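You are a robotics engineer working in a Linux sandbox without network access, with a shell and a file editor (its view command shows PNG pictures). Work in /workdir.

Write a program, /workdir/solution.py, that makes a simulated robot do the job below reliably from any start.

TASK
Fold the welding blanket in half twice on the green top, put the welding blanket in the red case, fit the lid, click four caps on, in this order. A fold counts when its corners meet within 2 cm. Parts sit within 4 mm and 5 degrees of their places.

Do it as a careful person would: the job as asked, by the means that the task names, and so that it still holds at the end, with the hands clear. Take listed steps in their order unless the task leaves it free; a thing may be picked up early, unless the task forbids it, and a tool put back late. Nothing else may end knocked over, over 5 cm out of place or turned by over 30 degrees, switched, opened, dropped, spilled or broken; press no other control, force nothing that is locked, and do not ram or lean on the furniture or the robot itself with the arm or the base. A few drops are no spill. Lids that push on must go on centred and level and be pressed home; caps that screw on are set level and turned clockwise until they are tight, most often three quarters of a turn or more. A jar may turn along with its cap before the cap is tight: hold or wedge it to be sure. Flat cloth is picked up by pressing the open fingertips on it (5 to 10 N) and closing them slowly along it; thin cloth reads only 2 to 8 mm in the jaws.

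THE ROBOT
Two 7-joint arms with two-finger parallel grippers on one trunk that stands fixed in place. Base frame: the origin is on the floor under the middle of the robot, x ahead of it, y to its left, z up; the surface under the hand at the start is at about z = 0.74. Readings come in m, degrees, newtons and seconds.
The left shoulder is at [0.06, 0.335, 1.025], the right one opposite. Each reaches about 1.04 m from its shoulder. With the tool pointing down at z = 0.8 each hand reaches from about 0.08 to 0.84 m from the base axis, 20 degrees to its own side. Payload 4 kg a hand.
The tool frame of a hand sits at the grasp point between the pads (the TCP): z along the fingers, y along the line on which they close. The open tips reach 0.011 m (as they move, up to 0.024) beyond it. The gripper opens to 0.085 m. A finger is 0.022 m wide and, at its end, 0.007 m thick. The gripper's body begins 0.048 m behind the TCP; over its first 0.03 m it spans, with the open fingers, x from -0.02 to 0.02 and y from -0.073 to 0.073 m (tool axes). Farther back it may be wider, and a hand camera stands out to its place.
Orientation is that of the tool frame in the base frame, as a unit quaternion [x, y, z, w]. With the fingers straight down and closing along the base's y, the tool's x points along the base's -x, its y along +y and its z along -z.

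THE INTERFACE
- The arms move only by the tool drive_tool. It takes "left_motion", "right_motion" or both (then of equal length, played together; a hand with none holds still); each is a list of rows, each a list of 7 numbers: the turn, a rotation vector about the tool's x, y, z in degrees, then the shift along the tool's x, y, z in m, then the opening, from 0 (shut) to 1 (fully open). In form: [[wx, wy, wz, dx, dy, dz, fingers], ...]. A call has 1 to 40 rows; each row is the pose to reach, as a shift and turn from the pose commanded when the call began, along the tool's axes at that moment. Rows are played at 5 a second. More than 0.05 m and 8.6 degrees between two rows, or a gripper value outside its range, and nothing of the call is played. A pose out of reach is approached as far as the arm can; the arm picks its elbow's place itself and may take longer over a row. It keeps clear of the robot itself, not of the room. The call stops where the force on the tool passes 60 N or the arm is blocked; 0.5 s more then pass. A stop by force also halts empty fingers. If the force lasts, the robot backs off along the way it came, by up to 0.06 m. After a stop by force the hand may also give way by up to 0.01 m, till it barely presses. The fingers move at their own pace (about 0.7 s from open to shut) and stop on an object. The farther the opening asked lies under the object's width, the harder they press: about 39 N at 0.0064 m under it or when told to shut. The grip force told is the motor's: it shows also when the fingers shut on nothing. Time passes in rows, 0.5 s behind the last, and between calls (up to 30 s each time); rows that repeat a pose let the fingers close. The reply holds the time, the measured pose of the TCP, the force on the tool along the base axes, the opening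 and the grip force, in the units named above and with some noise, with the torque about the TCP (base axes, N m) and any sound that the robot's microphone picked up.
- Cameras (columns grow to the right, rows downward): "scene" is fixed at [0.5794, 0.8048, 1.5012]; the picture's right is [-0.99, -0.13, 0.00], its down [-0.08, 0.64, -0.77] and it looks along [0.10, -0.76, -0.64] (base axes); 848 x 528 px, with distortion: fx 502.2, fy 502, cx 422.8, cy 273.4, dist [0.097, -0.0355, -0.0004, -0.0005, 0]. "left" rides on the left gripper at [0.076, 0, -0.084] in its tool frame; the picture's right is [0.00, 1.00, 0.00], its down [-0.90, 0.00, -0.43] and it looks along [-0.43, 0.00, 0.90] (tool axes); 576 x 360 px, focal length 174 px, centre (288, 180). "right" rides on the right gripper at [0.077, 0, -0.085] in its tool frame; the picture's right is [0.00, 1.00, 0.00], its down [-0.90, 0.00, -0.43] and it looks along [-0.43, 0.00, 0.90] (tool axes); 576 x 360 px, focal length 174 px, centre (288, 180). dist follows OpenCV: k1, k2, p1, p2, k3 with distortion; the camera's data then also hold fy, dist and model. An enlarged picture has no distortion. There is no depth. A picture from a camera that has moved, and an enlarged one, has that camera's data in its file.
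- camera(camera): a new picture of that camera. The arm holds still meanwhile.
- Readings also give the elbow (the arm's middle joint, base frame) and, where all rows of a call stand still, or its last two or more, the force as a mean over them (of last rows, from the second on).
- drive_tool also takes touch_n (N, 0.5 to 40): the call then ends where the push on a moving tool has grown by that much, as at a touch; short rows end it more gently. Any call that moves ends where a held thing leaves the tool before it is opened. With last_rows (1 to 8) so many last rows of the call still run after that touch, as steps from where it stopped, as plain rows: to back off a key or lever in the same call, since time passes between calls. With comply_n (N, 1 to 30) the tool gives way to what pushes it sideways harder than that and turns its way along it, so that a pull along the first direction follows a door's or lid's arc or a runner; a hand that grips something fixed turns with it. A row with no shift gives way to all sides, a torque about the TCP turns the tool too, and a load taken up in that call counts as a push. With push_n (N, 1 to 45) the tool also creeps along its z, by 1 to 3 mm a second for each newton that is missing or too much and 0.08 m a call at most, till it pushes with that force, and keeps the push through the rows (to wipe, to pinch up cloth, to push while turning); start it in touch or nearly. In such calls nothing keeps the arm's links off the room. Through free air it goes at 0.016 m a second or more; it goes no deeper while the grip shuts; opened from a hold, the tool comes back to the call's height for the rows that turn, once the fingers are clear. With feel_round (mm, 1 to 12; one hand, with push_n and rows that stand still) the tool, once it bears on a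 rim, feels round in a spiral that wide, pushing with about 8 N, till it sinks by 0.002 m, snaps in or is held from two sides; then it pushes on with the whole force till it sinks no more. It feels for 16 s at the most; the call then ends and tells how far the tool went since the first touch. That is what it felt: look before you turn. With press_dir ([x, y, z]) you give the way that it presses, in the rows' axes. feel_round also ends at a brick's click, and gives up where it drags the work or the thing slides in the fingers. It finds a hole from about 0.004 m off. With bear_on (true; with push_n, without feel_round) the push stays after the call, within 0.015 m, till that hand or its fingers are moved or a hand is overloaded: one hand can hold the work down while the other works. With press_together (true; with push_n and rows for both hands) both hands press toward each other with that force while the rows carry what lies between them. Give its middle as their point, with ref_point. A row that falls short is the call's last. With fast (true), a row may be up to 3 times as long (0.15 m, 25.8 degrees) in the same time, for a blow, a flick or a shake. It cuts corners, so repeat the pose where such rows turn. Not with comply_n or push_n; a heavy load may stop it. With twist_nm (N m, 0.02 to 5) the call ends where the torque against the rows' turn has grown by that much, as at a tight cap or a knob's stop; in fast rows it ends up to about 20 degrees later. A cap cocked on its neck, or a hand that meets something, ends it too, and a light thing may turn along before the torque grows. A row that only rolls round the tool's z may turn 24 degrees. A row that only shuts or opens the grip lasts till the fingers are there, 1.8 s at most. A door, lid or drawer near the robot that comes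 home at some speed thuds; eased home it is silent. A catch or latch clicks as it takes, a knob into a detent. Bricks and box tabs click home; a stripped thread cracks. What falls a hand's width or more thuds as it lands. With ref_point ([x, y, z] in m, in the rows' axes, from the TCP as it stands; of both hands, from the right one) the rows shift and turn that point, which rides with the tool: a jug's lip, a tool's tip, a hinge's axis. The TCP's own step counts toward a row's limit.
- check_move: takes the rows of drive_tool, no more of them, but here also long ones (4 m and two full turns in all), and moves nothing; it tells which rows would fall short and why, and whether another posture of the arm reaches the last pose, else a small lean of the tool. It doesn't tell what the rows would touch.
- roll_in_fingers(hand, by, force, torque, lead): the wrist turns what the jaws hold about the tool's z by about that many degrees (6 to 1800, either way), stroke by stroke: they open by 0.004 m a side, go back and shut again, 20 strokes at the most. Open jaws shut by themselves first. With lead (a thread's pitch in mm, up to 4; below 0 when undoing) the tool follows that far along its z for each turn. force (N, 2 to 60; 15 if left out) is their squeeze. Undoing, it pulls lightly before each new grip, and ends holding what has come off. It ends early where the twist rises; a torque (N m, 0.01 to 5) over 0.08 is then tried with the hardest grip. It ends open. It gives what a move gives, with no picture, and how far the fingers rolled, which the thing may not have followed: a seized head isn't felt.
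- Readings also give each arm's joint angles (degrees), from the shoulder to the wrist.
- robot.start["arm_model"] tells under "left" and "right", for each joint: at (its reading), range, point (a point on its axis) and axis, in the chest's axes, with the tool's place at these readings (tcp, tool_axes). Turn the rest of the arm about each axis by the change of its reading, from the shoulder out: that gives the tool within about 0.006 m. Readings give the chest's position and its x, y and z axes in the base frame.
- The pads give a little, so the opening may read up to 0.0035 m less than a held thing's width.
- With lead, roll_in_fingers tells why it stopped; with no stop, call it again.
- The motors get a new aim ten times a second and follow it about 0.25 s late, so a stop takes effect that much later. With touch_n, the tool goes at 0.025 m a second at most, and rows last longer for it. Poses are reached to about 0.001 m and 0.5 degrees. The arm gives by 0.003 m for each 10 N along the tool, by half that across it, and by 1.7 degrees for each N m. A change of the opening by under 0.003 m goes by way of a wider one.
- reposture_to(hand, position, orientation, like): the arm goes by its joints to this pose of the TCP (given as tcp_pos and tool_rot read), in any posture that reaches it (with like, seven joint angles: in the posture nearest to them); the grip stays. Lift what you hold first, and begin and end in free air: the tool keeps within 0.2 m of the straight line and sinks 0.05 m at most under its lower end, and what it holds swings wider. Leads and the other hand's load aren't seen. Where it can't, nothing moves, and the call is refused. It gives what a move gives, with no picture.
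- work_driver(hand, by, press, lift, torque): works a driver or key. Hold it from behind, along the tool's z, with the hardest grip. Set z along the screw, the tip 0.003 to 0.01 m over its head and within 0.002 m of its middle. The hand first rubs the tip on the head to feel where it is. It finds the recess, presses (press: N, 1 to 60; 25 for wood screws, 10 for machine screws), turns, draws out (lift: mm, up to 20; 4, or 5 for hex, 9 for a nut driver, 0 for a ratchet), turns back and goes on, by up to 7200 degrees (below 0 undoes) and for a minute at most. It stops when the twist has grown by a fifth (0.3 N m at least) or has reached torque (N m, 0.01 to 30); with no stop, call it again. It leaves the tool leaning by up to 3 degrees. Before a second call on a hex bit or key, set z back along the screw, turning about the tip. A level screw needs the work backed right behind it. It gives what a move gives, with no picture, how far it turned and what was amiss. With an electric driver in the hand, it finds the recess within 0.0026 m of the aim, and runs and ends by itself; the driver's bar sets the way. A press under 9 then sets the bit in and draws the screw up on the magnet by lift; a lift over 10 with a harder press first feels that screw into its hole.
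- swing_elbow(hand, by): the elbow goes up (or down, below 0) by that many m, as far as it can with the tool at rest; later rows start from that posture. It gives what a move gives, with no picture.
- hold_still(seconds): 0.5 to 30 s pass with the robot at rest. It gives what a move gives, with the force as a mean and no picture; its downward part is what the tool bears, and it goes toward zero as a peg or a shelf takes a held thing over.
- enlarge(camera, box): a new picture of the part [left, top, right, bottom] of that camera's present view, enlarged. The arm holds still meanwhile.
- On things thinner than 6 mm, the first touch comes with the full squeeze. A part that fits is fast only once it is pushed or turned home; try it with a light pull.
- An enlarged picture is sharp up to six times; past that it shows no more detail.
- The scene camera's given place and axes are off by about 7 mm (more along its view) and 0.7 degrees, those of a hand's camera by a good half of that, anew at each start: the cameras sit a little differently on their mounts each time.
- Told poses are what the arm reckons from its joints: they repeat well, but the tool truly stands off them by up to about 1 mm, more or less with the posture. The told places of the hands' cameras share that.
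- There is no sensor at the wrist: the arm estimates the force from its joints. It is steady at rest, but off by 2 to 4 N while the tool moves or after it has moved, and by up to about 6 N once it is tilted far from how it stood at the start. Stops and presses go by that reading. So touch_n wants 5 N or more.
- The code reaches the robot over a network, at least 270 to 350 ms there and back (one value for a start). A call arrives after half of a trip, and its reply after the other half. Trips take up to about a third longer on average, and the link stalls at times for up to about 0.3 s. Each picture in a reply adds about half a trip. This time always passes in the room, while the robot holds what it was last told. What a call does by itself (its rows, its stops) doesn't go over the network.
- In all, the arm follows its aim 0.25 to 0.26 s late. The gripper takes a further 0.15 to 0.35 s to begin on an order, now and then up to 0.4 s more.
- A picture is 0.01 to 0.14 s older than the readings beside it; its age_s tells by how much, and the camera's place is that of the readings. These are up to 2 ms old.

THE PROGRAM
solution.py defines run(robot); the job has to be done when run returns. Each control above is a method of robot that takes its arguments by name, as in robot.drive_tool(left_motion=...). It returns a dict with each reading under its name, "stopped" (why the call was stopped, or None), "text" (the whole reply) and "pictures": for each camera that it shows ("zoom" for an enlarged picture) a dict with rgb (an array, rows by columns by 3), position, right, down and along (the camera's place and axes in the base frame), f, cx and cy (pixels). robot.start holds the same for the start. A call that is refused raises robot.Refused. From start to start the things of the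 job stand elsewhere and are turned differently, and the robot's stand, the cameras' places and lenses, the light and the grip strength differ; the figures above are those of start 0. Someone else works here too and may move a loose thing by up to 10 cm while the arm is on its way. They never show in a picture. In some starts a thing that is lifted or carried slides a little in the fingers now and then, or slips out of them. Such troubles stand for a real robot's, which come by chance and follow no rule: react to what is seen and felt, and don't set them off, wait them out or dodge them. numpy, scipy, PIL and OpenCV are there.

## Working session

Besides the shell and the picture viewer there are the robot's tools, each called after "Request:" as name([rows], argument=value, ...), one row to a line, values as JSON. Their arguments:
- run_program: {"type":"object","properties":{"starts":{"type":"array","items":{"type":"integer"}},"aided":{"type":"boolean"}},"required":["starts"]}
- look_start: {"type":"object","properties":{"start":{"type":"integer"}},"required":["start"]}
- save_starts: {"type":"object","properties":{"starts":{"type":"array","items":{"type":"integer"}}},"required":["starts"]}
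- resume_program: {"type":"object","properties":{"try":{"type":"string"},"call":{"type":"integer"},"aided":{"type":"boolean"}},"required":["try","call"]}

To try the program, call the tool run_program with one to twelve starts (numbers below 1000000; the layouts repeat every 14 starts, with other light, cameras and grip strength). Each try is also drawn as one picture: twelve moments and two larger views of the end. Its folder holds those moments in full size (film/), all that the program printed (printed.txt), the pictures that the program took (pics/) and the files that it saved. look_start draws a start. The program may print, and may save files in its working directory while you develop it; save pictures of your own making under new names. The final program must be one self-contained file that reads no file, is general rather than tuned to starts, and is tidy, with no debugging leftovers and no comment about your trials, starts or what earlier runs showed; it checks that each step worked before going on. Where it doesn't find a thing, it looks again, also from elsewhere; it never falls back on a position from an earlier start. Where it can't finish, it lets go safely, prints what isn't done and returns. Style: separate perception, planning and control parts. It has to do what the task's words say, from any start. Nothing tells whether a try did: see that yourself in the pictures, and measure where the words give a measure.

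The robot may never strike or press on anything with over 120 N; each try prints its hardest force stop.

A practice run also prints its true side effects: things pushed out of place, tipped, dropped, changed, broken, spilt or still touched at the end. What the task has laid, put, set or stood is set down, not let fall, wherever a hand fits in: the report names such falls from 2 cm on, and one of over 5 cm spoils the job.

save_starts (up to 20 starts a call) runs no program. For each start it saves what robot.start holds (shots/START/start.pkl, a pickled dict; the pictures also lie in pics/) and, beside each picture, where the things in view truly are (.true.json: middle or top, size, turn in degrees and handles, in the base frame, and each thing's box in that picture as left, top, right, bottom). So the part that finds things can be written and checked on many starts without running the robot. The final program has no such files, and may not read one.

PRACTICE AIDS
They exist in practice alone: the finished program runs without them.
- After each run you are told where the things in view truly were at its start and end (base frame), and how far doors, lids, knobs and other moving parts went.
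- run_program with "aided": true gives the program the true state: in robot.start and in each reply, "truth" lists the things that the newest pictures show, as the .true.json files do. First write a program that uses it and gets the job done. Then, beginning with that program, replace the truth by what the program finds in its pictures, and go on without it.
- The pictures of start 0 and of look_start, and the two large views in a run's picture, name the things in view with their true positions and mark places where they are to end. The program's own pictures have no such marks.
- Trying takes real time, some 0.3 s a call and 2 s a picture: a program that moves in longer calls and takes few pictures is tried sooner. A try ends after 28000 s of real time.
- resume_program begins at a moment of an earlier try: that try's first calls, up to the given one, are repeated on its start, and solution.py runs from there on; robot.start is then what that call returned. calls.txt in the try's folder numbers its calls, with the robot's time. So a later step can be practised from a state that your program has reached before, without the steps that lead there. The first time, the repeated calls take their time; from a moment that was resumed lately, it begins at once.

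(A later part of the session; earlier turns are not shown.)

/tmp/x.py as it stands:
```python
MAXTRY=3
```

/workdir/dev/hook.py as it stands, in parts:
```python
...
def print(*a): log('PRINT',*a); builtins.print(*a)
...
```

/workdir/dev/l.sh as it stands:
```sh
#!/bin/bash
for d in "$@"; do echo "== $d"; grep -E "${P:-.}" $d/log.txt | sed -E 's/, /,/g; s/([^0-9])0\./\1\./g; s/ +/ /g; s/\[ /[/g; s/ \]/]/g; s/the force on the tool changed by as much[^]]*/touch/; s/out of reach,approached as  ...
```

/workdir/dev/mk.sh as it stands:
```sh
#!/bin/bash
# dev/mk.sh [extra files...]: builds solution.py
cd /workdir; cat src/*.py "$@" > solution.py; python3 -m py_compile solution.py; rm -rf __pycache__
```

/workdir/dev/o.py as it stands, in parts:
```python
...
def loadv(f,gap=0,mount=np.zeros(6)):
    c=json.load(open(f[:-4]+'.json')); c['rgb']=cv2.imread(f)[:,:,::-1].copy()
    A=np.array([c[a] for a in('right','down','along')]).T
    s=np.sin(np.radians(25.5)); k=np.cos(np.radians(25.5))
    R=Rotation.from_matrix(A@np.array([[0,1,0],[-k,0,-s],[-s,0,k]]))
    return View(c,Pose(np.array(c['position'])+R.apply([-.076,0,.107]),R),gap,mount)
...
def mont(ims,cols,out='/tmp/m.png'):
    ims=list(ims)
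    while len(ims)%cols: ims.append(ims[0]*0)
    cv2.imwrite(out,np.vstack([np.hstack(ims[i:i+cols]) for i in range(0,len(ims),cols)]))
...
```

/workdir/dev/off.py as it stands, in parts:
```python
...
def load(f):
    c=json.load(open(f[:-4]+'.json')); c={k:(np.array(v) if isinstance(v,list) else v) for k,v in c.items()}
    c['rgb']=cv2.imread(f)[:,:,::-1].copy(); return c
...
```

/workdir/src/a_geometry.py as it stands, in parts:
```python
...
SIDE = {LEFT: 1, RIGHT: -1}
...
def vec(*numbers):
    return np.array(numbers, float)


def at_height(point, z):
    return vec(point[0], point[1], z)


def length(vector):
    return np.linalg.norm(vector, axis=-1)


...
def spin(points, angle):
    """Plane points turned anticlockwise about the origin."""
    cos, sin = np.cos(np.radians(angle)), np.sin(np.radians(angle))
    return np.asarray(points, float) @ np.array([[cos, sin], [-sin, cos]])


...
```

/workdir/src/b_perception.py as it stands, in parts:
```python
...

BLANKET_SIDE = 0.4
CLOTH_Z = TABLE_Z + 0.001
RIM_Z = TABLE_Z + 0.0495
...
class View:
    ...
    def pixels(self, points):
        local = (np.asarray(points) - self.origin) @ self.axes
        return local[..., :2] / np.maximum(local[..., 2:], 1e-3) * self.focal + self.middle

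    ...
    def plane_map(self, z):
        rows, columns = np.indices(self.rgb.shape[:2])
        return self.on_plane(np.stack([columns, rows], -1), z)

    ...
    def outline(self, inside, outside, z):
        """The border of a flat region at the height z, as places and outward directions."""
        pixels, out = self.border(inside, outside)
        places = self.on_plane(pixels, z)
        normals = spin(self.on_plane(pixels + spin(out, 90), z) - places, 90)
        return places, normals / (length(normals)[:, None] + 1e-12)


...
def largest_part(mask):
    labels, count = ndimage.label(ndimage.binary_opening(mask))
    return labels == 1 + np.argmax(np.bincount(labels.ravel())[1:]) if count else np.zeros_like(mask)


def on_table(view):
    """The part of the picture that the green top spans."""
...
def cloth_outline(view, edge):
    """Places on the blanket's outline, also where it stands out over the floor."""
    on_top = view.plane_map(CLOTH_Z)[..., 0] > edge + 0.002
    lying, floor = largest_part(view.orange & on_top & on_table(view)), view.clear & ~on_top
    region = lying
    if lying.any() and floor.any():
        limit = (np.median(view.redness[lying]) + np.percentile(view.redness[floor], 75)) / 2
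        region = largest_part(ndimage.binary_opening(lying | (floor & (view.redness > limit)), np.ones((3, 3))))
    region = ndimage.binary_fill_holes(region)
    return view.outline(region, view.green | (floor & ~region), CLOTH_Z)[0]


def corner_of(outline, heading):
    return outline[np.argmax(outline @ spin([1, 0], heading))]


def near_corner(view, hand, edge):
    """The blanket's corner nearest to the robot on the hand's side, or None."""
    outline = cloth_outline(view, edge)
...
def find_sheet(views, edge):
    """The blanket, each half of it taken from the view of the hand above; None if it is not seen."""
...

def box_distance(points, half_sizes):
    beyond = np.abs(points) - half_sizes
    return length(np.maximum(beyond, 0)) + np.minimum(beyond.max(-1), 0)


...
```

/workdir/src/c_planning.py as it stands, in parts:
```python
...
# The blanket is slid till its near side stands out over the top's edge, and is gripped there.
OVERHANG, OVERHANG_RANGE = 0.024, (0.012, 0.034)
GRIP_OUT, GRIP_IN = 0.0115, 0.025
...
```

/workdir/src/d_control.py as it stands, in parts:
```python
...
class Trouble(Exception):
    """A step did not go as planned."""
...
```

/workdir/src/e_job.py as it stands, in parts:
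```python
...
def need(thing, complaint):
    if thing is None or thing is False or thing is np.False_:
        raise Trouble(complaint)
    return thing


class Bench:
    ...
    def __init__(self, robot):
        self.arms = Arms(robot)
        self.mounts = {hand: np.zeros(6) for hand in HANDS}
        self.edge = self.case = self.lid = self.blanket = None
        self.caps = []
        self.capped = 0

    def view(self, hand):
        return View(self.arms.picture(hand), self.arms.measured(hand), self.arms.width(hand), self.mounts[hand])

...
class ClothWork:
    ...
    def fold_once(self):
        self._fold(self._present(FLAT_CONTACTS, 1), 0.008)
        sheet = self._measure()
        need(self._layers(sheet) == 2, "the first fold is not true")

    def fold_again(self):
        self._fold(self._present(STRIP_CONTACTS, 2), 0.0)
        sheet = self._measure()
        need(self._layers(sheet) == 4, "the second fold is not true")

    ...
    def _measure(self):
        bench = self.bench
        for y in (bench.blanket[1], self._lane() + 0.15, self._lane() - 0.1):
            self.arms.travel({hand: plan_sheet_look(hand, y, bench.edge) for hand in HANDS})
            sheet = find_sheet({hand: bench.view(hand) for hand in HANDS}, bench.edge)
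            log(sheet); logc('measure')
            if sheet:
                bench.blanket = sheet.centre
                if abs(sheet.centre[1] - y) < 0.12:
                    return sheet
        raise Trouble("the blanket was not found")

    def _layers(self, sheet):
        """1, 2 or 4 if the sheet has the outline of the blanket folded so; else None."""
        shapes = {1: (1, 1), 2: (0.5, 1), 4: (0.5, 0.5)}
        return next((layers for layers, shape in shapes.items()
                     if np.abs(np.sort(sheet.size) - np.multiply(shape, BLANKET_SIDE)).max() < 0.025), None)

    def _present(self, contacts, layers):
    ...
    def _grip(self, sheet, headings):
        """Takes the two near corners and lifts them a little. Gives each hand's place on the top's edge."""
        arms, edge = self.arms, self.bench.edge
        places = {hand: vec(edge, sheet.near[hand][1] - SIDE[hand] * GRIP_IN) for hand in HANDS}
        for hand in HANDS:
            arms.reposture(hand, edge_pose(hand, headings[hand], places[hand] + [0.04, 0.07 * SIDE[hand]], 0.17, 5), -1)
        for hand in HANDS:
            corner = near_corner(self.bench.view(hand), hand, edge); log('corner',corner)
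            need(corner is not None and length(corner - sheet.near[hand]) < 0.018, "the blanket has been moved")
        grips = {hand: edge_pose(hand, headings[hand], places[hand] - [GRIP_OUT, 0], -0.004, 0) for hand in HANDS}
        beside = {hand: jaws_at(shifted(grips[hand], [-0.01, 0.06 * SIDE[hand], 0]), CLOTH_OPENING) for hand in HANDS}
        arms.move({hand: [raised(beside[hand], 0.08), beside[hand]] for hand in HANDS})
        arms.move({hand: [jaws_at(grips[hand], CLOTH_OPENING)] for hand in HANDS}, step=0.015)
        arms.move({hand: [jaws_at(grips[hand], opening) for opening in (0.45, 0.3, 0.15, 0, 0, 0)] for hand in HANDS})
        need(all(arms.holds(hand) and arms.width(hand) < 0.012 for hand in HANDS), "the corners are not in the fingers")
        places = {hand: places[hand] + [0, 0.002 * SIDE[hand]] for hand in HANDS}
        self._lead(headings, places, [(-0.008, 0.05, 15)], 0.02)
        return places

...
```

```bash
cd /workdir && P='Sheet|CLOTH|^cap' dev/l.sh runs/030_start12 runs/030_start9| head -30;  ls runs/030_start12/pics/*png | tail -8; python3 - <<'EOF'
exec(open('/workdir/dev/o.py').read())
ims=[]
for s in(12,9):
  st=pickle.load(open(f'/workdir/runs/030_start{s}/state28.pkl','rb'))
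  for f in sorted(glob.glob(f'/workdir/runs/030_start{s}/pics/*png'))[-2:]:
    h=f[:-4].split('_')[-1]; v=loadv(f,0,st['mounts'][h]); o=cloth_outline(v,st['edge']); im=v.rgb[:,:,::-1].astype(np.uint8).copy()
    for u in v.pixels(np.c_[o,o[:,0]*0+CLOTH_Z]): cv2.circle(im,tuple(np.round(u).astype(int)),0,(255,255,0),1)
    ims.append(im)
mont(ims,2)
EOF
```

```text
== runs/030_start12
cap [.6722 .1171] [([.6715,.1178])] [[.547,.131,.748],[.671,.117,.748],[.567,.279,.748],[.585,.427,.748]]
Sheet(centre=([.7657,-.1251]),yaw=.5846,size=([.3963,.4008]),near={'left': ([.5615,.0724]),'right': ([.5736,-.329])},far={'left': ([.9579,.078]),'right': ([.9697,-.322])})
CLOTH measure [[.558,.073,.741],[.571,-.329,.741],[.969,-.322,.741],[.956,.079,.741]] top .741 open 1.0 [398,398,402,401,570,560]
Sheet(centre=([.7143,-.1244]),yaw=.0844,size=([.3371,.4002]),near={'left': ([.5455,.0785]),'right': ([.5461,-.323])},far={'left': ([.8817,.0728]),'right': ([.8841,-.3259])})
CLOTH measure [[.491,.079,.724],[.495,-.322,.724],[.883,-.327,.741],[.881,.074,.741]] top .746 open 1.0 [390,388,401,401,564,553]
Sheet(centre=([.7126,-.1251]),yaw=-.1486,size=([.3406,.4006]),near={'left': ([.5429,.0787]),'right': ([.5418,-.3235])},far={'left': ([.8822,.0716]),'right': ([.8837,-.3274])})
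CLOTH measure [[.491,.079,.724],[.495,-.322,.724],[.883,-.327,.741],[.881,.074,.741]] top .746 open 1.0 [390,388,401,401,564,553]
Sheet(centre=([.7131,-.1247]),yaw=-.4892,size=([.339 ,.4014]),near={'left': ([.5453,.0785]),'right': ([.5419,-.3234])},far={'left': ([.8815,.0735]),'right': ([.8837,-.3274])})
CLOTH measure [[.491,.079,.724],[.495,-.322,.724],[.883,-.327,.741],[.881,.074,.741]] top .746 open 1.0 [390,388,401,401,564,553]
== runs/030_start9
cap [.5254 .149] [([.5258,.1494]),([.5882,.3509]),([.5673,.4806])] [[.696,.638,.748],[.588,.351,.748],[.525,.15,.748],[.567,.479,.748]]
Sheet(centre=([.756 ,.0534]),yaw=.7670,size=([.3964,.3984]),near={'left': ([.5514,.2492]),'right': ([.5643,-.1493])},far={'left': ([.9482,.2558]),'right': ([.9601,-.1422])})
CLOTH measure [[.55,.25,.741],[.563,-.151,.741],[.961,-.144,.741],[.948,.257,.741]] top .741 open 1.0 [398,398,401,401,569,560]
Sheet(centre=([.71 ,.028]),yaw=-.6261,size=([.3437,.3996]),near={'left': ([.5404,.2298]),'right': ([.536,-.171])},far={'left': ([.8814,.2259]),'right': ([.8823,-.1725])})
CLOTH measure [[.491,.23,.726],[.495,-.171,.726],[.884,-.173,.741],[.882,.227,.741]] top .746 open 1.0 [391,389,401,400,563,555]
Sheet(centre=([.7118,.0282]),yaw=-.3100,size=([.3428,.3984]),near={'left': ([.5415,.23]),'right': ([.5393,-.1707])},far={'left': ([.8824,.2248]),'right': ([.884 ,-.1712])})
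CLOTH measure [[.491,.23,.726],[.495,-.171,.726],[.884,-.173,.741],[.882,.227,.741]] top .746 open 1.0 [391,389,401,400,563,555]
Sheet(centre=([.7119,.0282]),yaw=-.3840,size=([.3425,.3983]),near={'left': ([.542 ,.2301]),'right': ([.5393,-.1706])},far={'left': ([.8823,.2247]),'right': ([.8839,-.1712])})
CLOTH measure [[.491,.23,.726],[.495,-.171,.726],[.884,-.173,.741],[.882,.227,.741]] top .746 open 1.0 [391,389,401,400,563,555]
runs/030_start12/pics/049_left.png
runs/030_start12/pics/050_right.png
runs/030_start12/pics/058_left.png
runs/030_start12/pics/059_right.png
runs/030_start12/pics/064_left.png
runs/030_start12/pics/065_right.png
runs/030_start12/pics/070_left.png
runs/030_start12/pics/071_right.png
```

View /tmp/m.png

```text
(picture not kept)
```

```bash
cd /workdir && python3 - <<'EOF'
p='src/b_perception.py'; s=open(p).read()
a=s.index('    on_top = view.plane_map(CLOTH_Z)'); b=s.index('def corner_of')
s=s[:a]+'''    floor = view.clear & (view.plane_map(CLOTH_Z)[..., 0] < edge + 0.002)
    cloth = view.orange & ~floor
    lying = largest_part(cloth & on_table(view))
    if lying.any() and floor.any():
        cloth |= floor & (view.redness > 0.35 * np.median(view.redness[lying]) + 0.65 * np.percentile(view.redness[floor], 75))
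    region = ndimage.binary_propagation(lying, mask=ndimage.binary_opening(cloth, np.ones((4, 4))))
    region = ndimage.binary_fill_holes(region)
    return view.outline(region, view.green | (floor & ~region), CLOTH_Z)[0]


'''+s[b:]
open(p,'w').write(s)
exec(open('/workdir/dev/o.py').read())
ims=[]
for s in(12,9,1,8):
  st=pickle.load(open(f'/workdir/runs/030_start{s}/state28.pkl','rb')); V={}
  for f in sorted(glob.glob(f'/workdir/runs/030_start{s}/pics/*png'))[-2:]:
    h=f[:-4].split('_')[-1]; v=V[h]=loadv(f,0,st['mounts'][h]); o=cloth_outline(v,st['edge']); im=v.rgb[:,:,::-1].astype(np.uint8).copy()
    c=v.pixels(at_height(corner_of(o,135*SIDE[h]),CLOTH_Z)).astype(int); im=cv2.resize(im[c[1]-30:c[1]+20,c[0]-25:c[0]+25],None,fx=5,fy=5,interpolation=cv2.INTER_CUBIC)
    for u in v.pixels(np.c_[o,o[:,0]*0+CLOTH_Z]): cv2.circle(im,tuple(np.round((u+.5-c+[25,30])*5).astype(int)),1,(255,255,0),-1)
    ims.append(im)
  print(st['edge'],find_sheet(V,st['edge']))
mont(ims,4)
EOF
for s in 12 9 1 8; do P=CLOTH dev/l.sh runs/030_start$s | tail -1; done
```

```text
0.511555440595979 Sheet(centre=array([ 0.6927, -0.1244]), yaw=-1.0828628540039062, size=array([0.3798, 0.3994]), near={'left': array([0.4999, 0.077 ]), 'right': array([ 0.5057, -0.3209])}, far={'left': array([0.8815, 0.0735]), 'right': array([ 0.8837, -0.3274])})
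0.5113392579655397 Sheet(centre=array([0.6926, 0.0279]), yaw=-0.820526123046875, size=array([0.381 , 0.3956]), near={'left': array([0.4988, 0.2266]), 'right': array([ 0.5055, -0.1687])}, far={'left': array([0.8823, 0.2247]), 'right': array([ 0.8839, -0.1712])})
0.5111923268554509 Sheet(centre=array([0.6922, 0.0772]), yaw=-0.7673416137695312, size=array([0.3837, 0.3969]), near={'left': array([0.4991, 0.2766]), 'right': array([ 0.5017, -0.1179])}, far={'left': array([0.8826, 0.2747]), 'right': array([ 0.8855, -0.1247])})
0.510214222517922 Sheet(centre=array([ 0.691 , -0.1192]), yaw=-0.3143463134765625, size=array([0.3791, 0.3962]), near={'left': array([0.5035, 0.078 ]), 'right': array([ 0.4993, -0.3156])}, far={'left': array([0.8773, 0.0798]), 'right': array([ 0.8837, -0.319 ])})
CLOTH measure [[.491,.079,.724],[.495,-.322,.724],[.883,-.327,.741],[.881,.074,.741]] top .746 open 1.0 [390,388,401,401,564,553]
CLOTH measure [[.491,.23,.726],[.495,-.171,.726],[.884,-.173,.741],[.882,.227,.741]] top .746 open 1.0 [391,389,401,400,563,555]
CLOTH measure [[.491,.278,.728],[.496,-.121,.728],[.887,-.124,.741],[.882,.276,.741]] top .744 open 1.0 [391,391,399,400,564,553]
CLOTH measure [[.491,.079,.721],[.495,-.321,.729],[.888,-.319,.741],[.878,.082,.741]] top .745 open 1.0 [387,393,400,401,562,556]
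```

View /tmp/m.png

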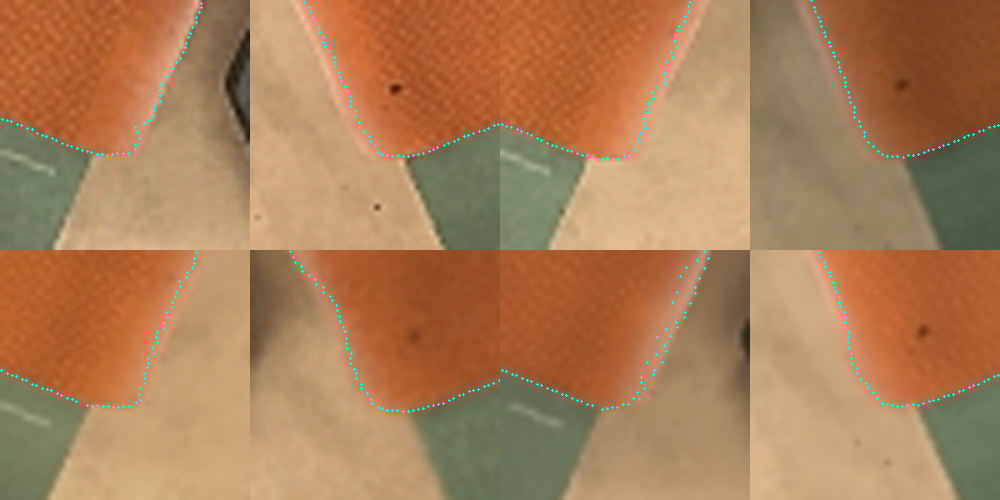

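```bash
cd /workdir && python3 - <<'EOF'
p='src/b_perception.py'; s=open(p).read()
s=s.replace('''def corner_of(outline, heading):
    return outline[np.argmax(outline @ spin([1, 0], heading))]
''','''def corner_of(outline, heading):
    """The square corner of the outline that points toward the heading."""
    local = spin(outline, 45 - heading)
    close = local[length(local - local[np.argmax(local.sum(1))]) < 0.018]
    return spin(np.percentile(close, 80, axis=0), heading - 45)
''')
s=s.replace('''def box_distance(points''','''def unrolled(sheet, sides, edge):
    """The sheet with corners that droop over the edge put where its sides' lengths would lay them."""
    near = dict(sheet.near)
    for hand in HANDS:
        side = near[hand] - sheet.far[hand]
        if near[hand][0] < edge:
            near[hand] = sheet.far[hand] + side * max(1.0, sides[hand] / length(side))
    return sheet._replace(near=near, size=vec(np.mean([length(near[h] - sheet.far[h]) for h in HANDS]), sheet.size[1]))


def box_distance(points''')
s=s.replace("BLANKET_SIDE = 0.4\n","BLANKET_SIDE = 0.397\n")
open(p,'w').write(s)
p='src/e_job.py'; s=open(p).read()
s=s.replace('''                if abs(sheet.centre[1] - y) < 0.12:
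                    return sheet
        raise Trouble("the blanket was not found")
''','''                if abs(sheet.centre[1] - y) < 0.12:
                    break
        else:
            raise Trouble("the blanket was not found")
        if sheet.size[0] > 0.7 * BLANKET_SIDE:
            return unrolled(sheet, dict.fromkeys(HANDS, BLANKET_SIDE), bench.edge)
        bench.short_sides.update({hand: length(sheet.near[hand] - sheet.far[hand])
                                  for hand in HANDS if sheet.near[hand][0] > bench.edge - 0.005})
        return unrolled(sheet, bench.short_sides, bench.edge)
''')
s=s.replace("        self.capped = 0\n","        self.capped = 0\n        self.short_sides = dict.fromkeys(HANDS, BLANKET_SIDE / 2)\n")
s=s.replace('''need(corner is not None and length(corner - sheet.near[hand]) < 0.018, "the blanket has been moved")''','''need(corner is not None and length(corner - [edge - 0.018, sheet.near[hand][1]]) < 0.022,
                 "the blanket has been moved")''')
s=s.replace("FLAT_CONTACTS, 1), 0.008)","FLAT_CONTACTS, 1), 0.002)").replace("STRIP_CONTACTS, 2), 0.0)","STRIP_CONTACTS, 2), -0.002)")
open(p,'w').write(s)
p='src/c_planning.py'; s=open(p).read()
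s=s.replace("0.024, (0.012, 0.034)","0.026, (0.015, 0.037)")
open(p,'w').write(s)
EOF
dev/mk.sh dev/hook.py /tmp/x.py
```

```text
(no output)
```

Request:
run_program(starts=[12,1,9,8], aided=true)

```text
start 12: the program ran to its end; ended at 204 s after 103 calls; force stops 0; side effects: none; picture: runs/031_start12/film.png
truly, at the start (base frame, m): welding blanket middle [0.767, -0.128, 0.741], its own corners [[0.558, 0.073, 0.741], [0.571, -0.329, 0.741], [0.969, -0.322, 0.741], [0.956, 0.079, 0.741]], 100% lying open; green top top [0.87, -0.1, 0.74], turned -90.0 degrees; blanket case top [0.715, -0.485, 0.744], turned -90.0 degrees; case lid middle [0.774, 0.3, 0.758], turned -90.0 degrees; black cap middle [0.547, 0.131, 0.748], turned -64.0 degrees; black cap middle [0.671, 0.117, 0.748], turned 170.0 degrees; black cap middle [0.567, 0.279, 0.748], turned -137.0 degrees; black cap middle [0.585, 0.427, 0.748], turned 105.0 degrees
truly, at the end (base frame, m): welding blanket middle [0.687, -0.117, 0.741], its own corners [[0.49, -0.218, 0.737], [0.883, -0.207, 0.742], [0.88, -0.211, 0.741], [0.486, -0.206, 0.727]], 51% lying open; green top top [0.87, -0.1, 0.74], turned -90.0 degrees; blanket case top [0.715, -0.485, 0.744], turned -90.0 degrees; case lid middle [0.774, 0.3, 0.758], turned -90.0 degrees; black cap middle [0.547, 0.131, 0.748], turned -64.0 degrees; black cap middle [0.604, 0.13, 0.748], turned -178.0 degrees; black cap middle [0.567, 0.279, 0.748], turned -137.0 degrees; black cap middle [0.585, 0.427, 0.748], turned 105.0 degrees; red case middle [0.715, -0.485, 0.773], turned -90.0 degrees
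Trying to make room for folding: the cap is not in the fingers.
Trying to fold it in half again: the blanket was not found.
Trying to fold it in half again: the blanket does not lie as it should.
Trying to fold it in half again: the blanket does not lie as it should.
Not done: fold it in half again, put it in the case, fit the lid, click the caps on.

start 1: the program ran to its end; ended at 198 s after 96 calls; force stops 0; side effects: none; picture: runs/031_start1/film.png
truly, at the start (base frame, m): welding blanket middle [0.775, 0.091, 0.741], its own corners [[0.578, 0.303, 0.741], [0.569, -0.099, 0.741], [0.966, -0.114, 0.741], [0.975, 0.287, 0.741]], 100% lying open; green top top [0.87, 0.1, 0.74], turned -90.0 degrees; blanket case top [0.715, -0.285, 0.744], turned -90.0 degrees; case lid middle [0.76, 0.515, 0.758], turned 0.0 degrees; black cap middle [0.538, 0.43, 0.748], turned -79.0 degrees; black cap middle [0.583, 0.421, 0.748], turned 61.0 degrees; black cap middle [0.583, 0.555, 0.748], turned -127.0 degrees; black cap middle [0.547, 0.373, 0.748], turned 109.0 degrees
truly, at the end (base frame, m): welding blanket middle [0.689, 0.081, 0.741], its own corners [[0.488, -0.014, 0.733], [0.881, -0.013, 0.742], [0.884, -0.012, 0.741], [0.489, -0.009, 0.731]], 52% lying open; green top top [0.87, 0.1, 0.74], turned -90.0 degrees; blanket case top [0.715, -0.285, 0.744], turned -90.0 degrees; case lid middle [0.76, 0.515, 0.758], turned 0.0 degrees; black cap middle [0.538, 0.43, 0.748], turned -79.0 degrees; black cap middle [0.583, 0.421, 0.748], turned 61.0 degrees; black cap middle [0.583, 0.555, 0.748], turned -127.0 degrees; black cap middle [0.547, 0.373, 0.748], turned 109.0 degrees
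Trying to fold it in half again: the blanket was not found.
Trying to fold it in half again: the blanket does not lie as it should.
Trying to fold it in half again: the blanket does not lie as it should.
Not done: fold it in half again, put it in the case, fit the lid, click the caps on.

start 9: the program ran to its end; ended at 419 s after 167 calls; force stops 0; side effects: none; picture: runs/031_start9/film.png
truly, at the start (base frame, m): welding blanket middle [0.76, 0.05, 0.741], its own corners [[0.55, 0.25, 0.741], [0.563, -0.151, 0.741], [0.961, -0.144, 0.741], [0.948, 0.257, 0.741]], 100% lying open; green top top [0.87, 0.05, 0.74], turned -90.0 degrees; blanket case top [0.715, -0.335, 0.744], turned -90.0 degrees; case lid middle [0.777, 0.445, 0.758], turned -91.0 degrees; black cap middle [0.696, 0.638, 0.748], turned -48.0 degrees; black cap middle [0.588, 0.351, 0.748], turned 152.0 degrees; black cap middle [0.525, 0.15, 0.748], turned 139.0 degrees; black cap middle [0.567, 0.479, 0.748], turned 111.0 degrees; red case middle [0.715, -0.335, 0.773], turned -90.0 degrees
truly, at the end (base frame, m): welding blanket middle [0.587, 0.031, 0.744], its own corners [[0.491, -0.069, 0.743], [0.501, -0.057, 0.739], [0.502, -0.067, 0.741], [0.485, -0.058, 0.738]], 26% lying open; green top top [0.87, 0.05, 0.74], turned -90.0 degrees; blanket case top [0.715, -0.335, 0.744], turned -90.0 degrees; case lid middle [0.743, 0.489, 0.758], turned -87.0 degrees; black cap middle [0.696, 0.638, 0.748], turned -48.0 degrees; black cap middle [0.588, 0.351, 0.748], turned 152.0 degrees; black cap middle [0.551, 0.415, 0.748], turned 169.0 degrees; black cap middle [0.567, 0.479, 0.748], turned 111.0 degrees; red case middle [0.715, -0.335, 0.773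], turned -90.0 degrees
Trying to put it in the case: a pose was out of reach.
Trying to put it in the case: a pose was out of reach.
Trying to put it in the case: a pose was out of reach.
Not done: put it in the case, fit the lid, click the caps on.

start 8: the program ran to its end; ended at 457 s after 199 calls; force stops 0; side effects: none; picture: runs/031_start8/film.png
truly, at the start (base frame, m): welding blanket middle [0.738, -0.114, 0.741], its own corners [[0.53, 0.087, 0.741], [0.542, -0.314, 0.741], [0.939, -0.309, 0.741], [0.927, 0.093, 0.741]], 100% lying open; green top top [0.87, -0.1, 0.74], turned -90.0 degrees; blanket case top [0.715, -0.485, 0.744], turned -90.0 degrees; case lid middle [0.765, 0.308, 0.758], turned -170.0 degrees; black cap middle [0.56, 0.137, 0.748], turned -68.0 degrees; black cap middle [0.554, 0.212, 0.748], turned 72.0 degrees; black cap middle [0.578, 0.337, 0.748], turned -155.0 degrees; black cap middle [0.541, 0.418, 0.748], turned -119.0 degrees; red case middle [0.715, -0.485, 0.773], turned -90.0 degrees
truly, at the end (base frame, m): green top top [0.87, -0.1, 0.74], turned -90.0 degrees; blanket case top [0.715, -0.485, 0.744], turned -90.0 degrees; case lid middle [0.716, -0.484, 0.81], turned -90.0 degrees; black cap middle [0.56, 0.137, 0.748], turned -68.0 degrees; black cap middle [0.554, 0.212, 0.748], turned 72.0 degrees; black cap middle [0.578, 0.337, 0.748], turned -155.0 degrees; black cap middle [0.541, 0.418, 0.748], turned -119.0 degrees; red case middle [0.715, -0.485, 0.773], turned -90.0 degrees
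Trying to fold it in half again: a move was refused (it found no way there; nothing moved).
Trying to fit the lid: the load slipped from the fingers.
Trying to fit the lid: the load slipped from the fingers.
Trying to fit the lid: the arm was stopped: stopped in row 4 (right hand): it sank and bears again, or is held from two sides; the commanded pose is now the measured one.
Not done: fit the lid, click the caps on.
```

```bash
cd /workdir; P='STEP [2-9]|PRINT|REFUSED|out of reach' dev/l.sh runs/031*
```

```text
== runs/031_start1
STEP 2 fold the blanket in half after call 28
STEP 3 fold it in half again after call 66
PRINT Trying to fold it in half again: the blanket was not found.
STEP 3 fold it in half again after call 84
PRINT Trying to fold it in half again: the blanket does not lie as it should.
STEP 3 fold it in half again after call 89
PRINT Trying to fold it in half again: the blanket does not lie as it should.
PRINT Not done: fold it in half again,put it in the case,fit the lid,click the caps on.
== runs/031_start12
PRINT Trying to make room for folding: the cap is not in the fingers.
STEP 2 fold the blanket in half after call 35
STEP 3 fold it in half again after call 73
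PRINT Trying to fold it in half again: the blanket was not found.
STEP 3 fold it in half again after call 91
PRINT Trying to fold it in half again: the blanket does not lie as it should.
STEP 3 fold it in half again after call 96
PRINT Trying to fold it in half again: the blanket does not lie as it should.
PRINT Not done: fold it in half again,put it in the case,fit the lid,click the caps on.
== runs/031_start8
STEP 2 fold the blanket in half after call 28
STEP 3 fold it in half again after call 66
REFUSED reposture<_grip<_fold it found no way there; nothing moved
PRINT Trying to fold it in half again: a move was refused (it found no way there; nothing moved).
STEP 3 fold it in half again after call 79
STEP 4 put it in the case after call 108
STEP 5 fit the lid after call 142
PRINT Trying to fit the lid: the load slipped from the fingers.
STEP 5 fit the lid after call 167
PRINT Trying to fit the lid: the load slipped from the fingers.
STEP 5 fit the lid after call 179
PRINT Trying to fit the lid: the arm was stopped: stopped in row 4 (right hand): it sank and bears again,or is held from two sides; the commanded pose is now the measured one.
PRINT Not done: fit the lid,click the caps on.
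== runs/031_start9
STEP 2 fold the blanket in half after call 37
STEP 3 fold it in half again after call 75
STEP 4 put it in the case after call 113
131 [_grip<stow<go] t=303.7 r=409 l [.5139 .1622 .8482] F[.3,-4.3,-1.5] w.04 g0 J[-23,53,-8,136,66,-66,101] | r [.5332 -.1074 .8788] F[-1.1,.7,.6] w.04 g0 J[-30,66,-55,145,5,-63,144] !! ['right hand OOR: row 2 (row 2: joint 4 at i
PRINT Trying to put it in the case: a pose was out of reach.
STEP 4 put it in the case after call 133
146 [_grip<stow<go] t=350.4 r=437 l [.5139 .1616 .8485] F[2.2,-3.7,-1.8] w.04 g0 J[-23,53,-8,136,66,-66,101] | r [.5335 -.1078 .8784] F[-1.6,1.3,1.2] w.04 g0 J[-30,66,-56,144,5,-63,145] !! ['right hand OOR: row 2 (row 2: joint 4 a
PRINT Trying to put it in the case: a pose was out of reach.
STEP 4 put it in the case after call 148
161 [_grip<stow<go] t=396.6 r=463 l [.5142 .1602 .8483] F[1.9,-1.3,-.2] w.04 g0 J[-23,53,-8,136,66,-66,101] | r [.5328 -.107 .8786] F[-1.3,.5,.9] w.04 g0 J[-30,66,-55,144,6,-63,143] !! ['right hand OOR: row 2 (row 2: joint 4 at it
PRINT Trying to put it in the case: a pose was out of reach.
PRINT Not done: put it in the case,fit the lid,click the caps on.
```

```bash
cd /workdir && P='Sheet|CLOTH|^tail|^corner' W=210 dev/l.sh runs/031_start8 | sed "s/'left'/L/g; s/'right'/R/g; s/[()]//g"; P='_fold|_lead<_grip' W=260 dev/l.sh runs/031_start8 | grep -v camera | sed -n 1,14p
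```

```text
== runs/031_start8
Sheetcentre=[.7338,-.111],yaw=.1746,size=[.398 ,.4014],near={L: [.5308,.0886],R: [.5387,-.3129]},far={L: [.9286,.0907],R: [.937 ,-.3104]}
CLOTH measure [[.53,.087,.741],[.542,-.314,.741],[.939,-.309,.741],[.927,.093,.741]] top .741 open 1.0 [397,397,401,402,569,560]
Sheetcentre=[.6905,-.1209],yaw=-.4236,size=[.3841,.4004],near={L: [.4985,.0808],R: [.4983,-.3206]},far={L: [.8814,.0778],R: [.8836,-.3217]}
CLOTH measure [[.491,.079,.723],[.495,-.321,.727],[.886,-.32,.741],[.88,.08,.741]] top .745 open 1.0 [389,391,400,400,561,556]
corner [.4889 .0837]
corner [.4868 -.3219]
tail {L: [.5103,.0657],R: [.4974,-.3319]}
CLOTH tail [[.679,.079,.907],[.681,-.319,.908],[.497,-.333,.735],[.495,.066,.714]] top .909 open .57 [266,252,398,399,482,469]
tail {L: [.5252,.0673],R: [.5351,-.332]}
CLOTH tail [[.694,.079,.908],[.696,-.319,.908],[.538,-.333,.741],[.523,.067,.741]] top .91 open .59 [239,230,398,400,471,454]
tail {L: [.525 ,.0673],R: [.5353,-.3323]}
CLOTH tail [[.576,.067,.807],[.586,-.331,.808],[.538,-.333,.741],[.524,.067,.741]] top .808 open .54 [84,82,398,400,407,408]
tail {L: [.5228,.0517],R: [.7281,-.2422]}
CLOTH tail [[.535,.067,.765],[.544,-.332,.765],[.537,-.333,.741],[.524,.067,.741]] top .765 open .51 [26,25,399,400,400,400]
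Sheetcentre=[.6246,-.1308],yaw=1.8459,size=[.1967,.4013],near={L: [.5208,.0705],R: [.5316,-.3325]},far={L: [.7164,.069],R: [.7295,-.3302]}
CLOTH measure [[.522,.069,.743],[.535,-.327,.742],[.537,-.333,.741],[.524,.067,.741]] top .757 open .52 [3,6,396,400,402,394]
Sheetcentre=[.6247,-.1308],yaw=1.7988,size=[.1967,.4016],near={L: [.5212,.0705],R: [.5315,-.3328]},far={L: [.7164,.0693],R: [.7295,-.3304]}
CLOTH measure [[.522,.069,.743],[.535,-.327,.742],[.537,-.333,.741],[.524,.067,.741]] top .757 open .52 [3,6,396,400,402,394]
Sheetcentre=[.6887,-.1116],yaw=-.5293,size=[.4005,.1914],near={L: [.4901,-.0158],R: [.4869,-.2036]},far={L: [.8948,-.016],R: [.8832,-.2109]}
CLOTH measure [[.488,-.204,.729],[.877,-.21,.742],[.883,-.208,.741],[.488,-.201,.728]] top .757 open .52 [3,6,389,395,395,389]
Sheetcentre=[.6886,-.1116],yaw=-.4755,size=[.4006,.1923],near={L: [.4904,-.0154],R: [.4863,-.2036]},far={L: [.8949,-.0157],R: [.8828,-.2117]}
CLOTH measure [[.488,-.204,.729],[.877,-.21,.742],[.883,-.208,.741],[.488,-.201,.728]] top .757 open .52 [3,6,389,395,395,389]
corner [.4968 -.0171]
corner [.4802 -.2047]
tail {L: [.5195,-.0255],R: [.527 ,-.2201]}
CLOTH tail [[.676,-.202,.916],[.542,-.221,.741],[.532,-.222,.742],[.675,-.196,.913]] top .916 open .3 [6,10,221,224,226,218]
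tail {L: [.5195,-.0258],R: [.5284,-.2203]}
CLOTH tail [[.568,-.218,.815],[.542,-.221,.741],[.532,-.222,.742],[.568,-.212,.811]] top .815 open .27 [7,10,78,78,81,75]
tail {L: [.5229,-.0748],R: [.5243,-.1842]}
CLOTH tail [[.526,-.219,.771],[.542,-.221,.741],[.532,-.222,.742],[.527,-.213,.767]] top .771 open .26 [7,10,34,27,29,31]
Sheetcentre=[.6157,-.1232],yaw=2.3852,size=[.2003,.1996],near={L: [.5149,-.0249],R: [.5163,-.2269]},far={L: [.708 ,-.0221],R: [.7236,-.2189]}
CLOTH measure [[.519,-.227,.742],[.542,-.222,.741],[.532,-.222,.742],[.52,-.221,.741]] top .771 open .27 [6,10,23,12,13,22]
Sheetcentre=[.6153,-.1228],yaw=2.3550,size=[.2012,.1985],near={L: [.5134,-.0253],R: [.516 ,-.2263]},far={L: [.708 ,-.0222],R: [.7237,-.2176]}
CLOTH measure [[.519,-.227,.742],[.542,-.222,.741],[.532,-.222,.742],[.52,-.221,.741]] top .771 open .27 [6,10,23,12,13,22]
Sheetcentre=[.5858,-.1177],yaw=1.9957,size=[.1977,.1983],near={L: [.4884,-.0191],R: [.4856,-.2203]},far={L: [.6775,-.018],R: [.6917,-.2132]}
CLOTH measure [[.489,-.221,.74],[.511,-.216,.741],[.502,-.216,.741],[.489,-.215,.74]] top .771 open .27 [6,9,22,13,13,22]
corner [.4901 -.0189]
corner [.4846 -.219]
CLOTH hang [[.771,-.575,1.025],[.787,-.57,1.009],[.78,-.57,1.014],[.771,-.568,1.022]] top 1.025 open .09 [7,8,23,12,15,20]
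CLOTH stowed [[.627,-.574,.748],[.634,-.571,.745],[.634,-.57,.747],[.622,-.568,.747]] top .769 open .26 [7,2,8,12,8,12]
== runs/031_start8
39 [reposture<_grip<_fold] t=75.3 r=73 l [.5501 .1265 .9108] F[1.8,1.0,.6] w.0 g23 J[-19,40,-21,137,45,-53,93]
40 [reposture<_grip<_fold] t=81.7 r=78 r [.5497 -.3664 .9111] F[-2.4,-.6,2.8] w.0 g23 J[-58,44,-21,119,102,-53,63]
43 [_grip<_fold<fold_once] t=86.1 r=84 l [.4957 .1086 .737] F[1.9,1.1,1.6] w.0601 g0 J[-39,97,-40,137,34,-61,162] | r [.4957 -.3476 .7363] F[-5.8,-1.0,2.6] w.0601 g0 J[-69,77,-26,121,96,-40,104]
44 [_grip<_fold<fold_once] t=87.9 r=86 l [.5054 .0485 .7374] F[1.3,2.3,-.8] w.0601 g0 J[-23,94,-41,135,28,-72,155] | r [.5055 -.288 .7369] F[-3.6,-1.2,3.9] w.0595 g0 J[-64,81,-30,127,77,-39,121]
45 [_grip<_fold<fold_once] t=89.9 r=90 l [.4996 .0538 .743] F[4.5,-2.4,7.7] w.0021 g38 J[-23,94,-39,136,30,-74,154] | r [.4988 -.2934 .7411] F[-3.4,2.7,10.1] w.0021 g38 J[-65,81,-29,127,80,-39,120]
46 [_lead<_grip<_fold] t=91.4 r=94 l [.5015 .0552 .7913] F[-.1,-3.3,-.4] w.0016 g38 J[-25,73,-50,138,8,-52,140] | r [.5017 -.2948 .7911] F[-4.4,5.1,2.2] w.0016 g38 J[-65,65,-41,128,87,-23,86]
47 [_lead<_fold<fold_once] t=97.1 r=111 l [.4675 .0557 1.031] F[1.1,-4.1,1.4] w.0016 g37 J[-42,22,-67,111,-25,32,116] | r [.4684 -.2954 1.0311] F[-4.3,3.2,3.2] w.0016 g38 J[-38,16,-11,105,136,-73,-18]
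48 [_lead<_fold<fold_once] t=102.9 r=127 l [.6807 .0551 .896] F[.8,-2.1,.1] w.0016 g38 J[-18,53,-46,84,-9,29,119] | r [.6824 -.2953 .8974] F[-3.6,3.8,2.5] w.0016 g38 J[-25,48,-11,77,135,-60,-20]
51 [_lead<_fold<fold_once] t=107.1 r=139 l [.6957 .0555 .8963] F[2.5,-2.1,1.3] w.0016 g38 J[-18,54,-46,80,-7,31,118] | r [.6963 -.2949 .8962] F[-2.5,2.7,2.1] w.0016 g38 J[-24,49,-10,74,135,-61,-21]
54 [_lead<_fold<fold_once] t=110.6 r=150 l [.5801 .0435 .7961] F[.9,-5.3,2.0] w.0016 g37 J[-24,64,-52,116,-2,-14,131] | r [.5878 -.3073 .7967] F[-1.6,3.4,2.5] w.0016 g38 J[-43,53,-24,106,119,-36,24]
57 [_lead<_fold<fold_once] t=113.2 r=159 l [.5407 .0436 .7543] F[1.2,-2.9,1.1] w.0016 g38 J[-23,75,-49,127,7,-40,136] | r [.5488 -.3075 .7541] F[-2.2,4.4,2.6] w.0016 g38 J[-60,68,-41,117,105,-19,61]
60 [_fold<fold_once<go] t=115.6 r=167 l [.5409 .0452 .7601] F[.5,1.3,1.3] w.0169 g0 J[-24,74,-49,128,7,-40,136] | r [.5493 -.3099 .7602] F[-3.9,.9,1.4] w.0169 g0 J[-60,67,-40,117,106,-20,60]
61 [_fold<fold_once<go] t=119.0 r=173 l [.5109 .105 .9003] F[.8,.7,-.8] w.0169 g0 J[-42,51,-64,135,3,-22,128] | r [.5185 -.3699 .8997] F[-4.1,.1,1.7] w.0169 g0 J[-64,41,-32,116,123,-44,32]
```

```bash
cd /workdir && P='Sheet|CLOTH|^tail|^corner' W=210 dev/l.sh runs/031_start12 | sed "s/'left'/L/g; s/'right'/R/g; s/[()]//g" | sed -n 8,20p;  W=260 dev/l.sh runs/031_start12 | sed -n '/STEP 1/,/STEP 2/p' | head -12;  W=420 dev/l.sh runs/031_start9 | grep -E '^(12[6-9]|13[01]) '; P='CLOTH|^tail' dev/l.sh runs/031_start9 | sed -n '8,10p;17,19p'; W=260 dev/l.sh runs/031_start8 | grep -B3 REFUSED
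```

```text
tail {L: [.5076,.0611],R: [.4993,-.3409]}
CLOTH tail [[.679,.078,.912],[.682,-.32,.909],[.499,-.338,.739],[.493,.06,.719]] top .912 open .58 [268,250,398,398,485,464]
tail {L: [.5325,.0643],R: [.5446,-.3388]}
CLOTH tail [[.694,.078,.912],[.697,-.32,.909],[.545,-.336,.741],[.533,.064,.741]] top .912 open .58 [235,227,398,400,472,450]
tail {L: [.5336,.0645],R: [.5448,-.3382]}
CLOTH tail [[.577,.063,.811],[.594,-.335,.808],[.545,-.336,.741],[.534,.064,.741]] top .811 open .54 [82,83,398,400,406,409]
tail {L: [.7678,.0183],R: [.5431,-.3198]}
CLOTH tail [[.537,.064,.768],[.552,-.335,.765],[.544,-.336,.741],[.534,.064,.741]] top .768 open .52 [27,25,399,400,400,400]
Sheetcentre=[.6325,-.1403],yaw=2.3010,size=[.1976,.401],near={L: [.5232,.0581],R: [.5442,-.3432]},far={L: [.7224,.062],R: [.7402,-.3379]}
CLOTH measure [[.522,.055,.743],[.547,-.341,.742],[.543,-.337,.741],[.533,.062,.741]] top .756 open .52 [13,5,396,399,392,403]
Sheetcentre=[.6325,-.1396],yaw=2.3220,size=[.1978,.402],near={L: [.523 ,.0596],R: [.5443,-.3433]},far={L: [.7222,.0626],R: [.7406,-.3376]}
CLOTH measure [[.522,.055,.743],[.547,-.341,.742],[.543,-.337,.741],[.533,.062,.741]] top .756 open .52 [13,5,396,399,392,403]
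Sheetcentre=[.8534,-.2693],yaw=-36.7288,size=[.8137,.2819],near={L: [.4951,-.019],R: [.4881,-.1473]},far={L: [1.2224,-.2379],R: [1.2079,-.673]}
STEP 1 make room for folding after call 28
29 [travel<_take<shift] t=49.6 r=44 l [.672 .1169 .813] F[.9,.6,-1.7] w.036 g0 J[20,56,3,53,-3,69,2]
30 [picture<view<_take] camera left
cap [.6721 .1171] [([.6716,.1175])] [[.547,.131,.748],[.671,.117,.748],[.567,.279,.748],[.585,.427,.748]]
31 [_take<shift<clear_room] t=51.6 r=45 l [.6717 .1175 .7651] F[.7,.3,-.6] w.036 g0 J[20,59,3,56,-3,64,2]
32 [touch<_take<shift] t=53.4 r=47 l [.6714 .1177 .7425] F[.8,.1,-1.2] w.036 g0 J[20,61,3,57,-3,61,2]
33 [set_fingers<_take<shift] t=55.2 r=48 l [.6714 .118 .7427] F[.5,.9,-1.6] w.0 g20 J[20,61,3,57,-3,61,2]
PRINT Trying to make room for folding: the cap is not in the fingers.
34 [shift<let_go] t=57.4 r=49 l [.6715 .1176 .8697] F[.7,1.2,-.9] w.0 g20 J[20,53,3,49,-2,76,2]
35 [shift<let_go] t=58.5 r=50 r [.4501 -.5499 .9799] F[1.2,1.4,-.1] w.0 g20 J[-34,12,1,103,-11,53,42]
STEP 1 make room for folding after call 35
STEP 2 fold the blanket in half after call 35
126 [picture<view<_measure] camera right
127 [reposture<_grip<stow] t=293.0 r=401 l [.5516 .1746 .9106] F[.3,-2.8,-1.8] w.0 g21 J[-34,42,-23,128,76,-48,78]
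128 [reposture<_grip<stow] t=299.8 r=405 r [.5516 -.1133 .9107] F[-.9,.6,.4] w.0 g21 J[-12,40,-23,141,26,-57,100]
129 [picture<view<_grip] camera left
130 [picture<view<_grip] camera right
131 [_grip<stow<go] t=303.7 r=409 l [.5139 .1622 .8482] F[.3,-4.3,-1.5] w.04 g0 J[-23,53,-8,136,66,-66,101] | r [.5332 -.1074 .8788] F[-1.1,.7,.6] w.04 g0 J[-30,66,-55,145,5,-63,144] !! ['right hand OOR: row 2 (row 2: joint 4 at its end (1 is at the shoulder); short by .036 m and 2.0 degrees)']
tail {'left': ([.5345,.2187]),'right': ([.5421,-.1816])}
CLOTH tail [[.585,.217,.81],[.591,-.181,.808],[.541,-.181,.741],[.536,.22,.741]] top .81 open .54 [84,83,398,401,406,410]
tail {'left': ([.5323,.2057]),'right': ([.5398,-.167])}
tail {'left': ([.515 ,.1246]),'right': ([.5308,-.0685])}
CLOTH tail [[.696,-.064,.91],[.53,-.057,.741],[.532,-.069,.742],[.689,-.055,.914]] top .914 open .3 [12,12,236,233,234,234]
tail {'left': ([.5217,.1265]),'right': ([.5302,-.0706])}
Sheet(centre=([.6887,-.1116]),yaw=-.5293,size=([.4005,.1914]),near={'left': ([.4901,-.0158]),'right': ([.4869,-.2036])},far={'left': ([.8948,-.016]),'right': ([.8832,-.2109])})
CLOTH measure [[.488,-.204,.729],[.877,-.21,.742],[.883,-.208,.741],[.488,-.201,.728]] top .757 open .52 [3,6,389,395,395,389]
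77 [reposture<_grip<_fold] t=165.9 r=239 l [.55 .0289 .9109] F[1.3,-.7,.3] w.0 g30 J[0,40,-21,135,24,-54,97]
REFUSED reposture<_grip<_fold it found no way there; nothing moved
```

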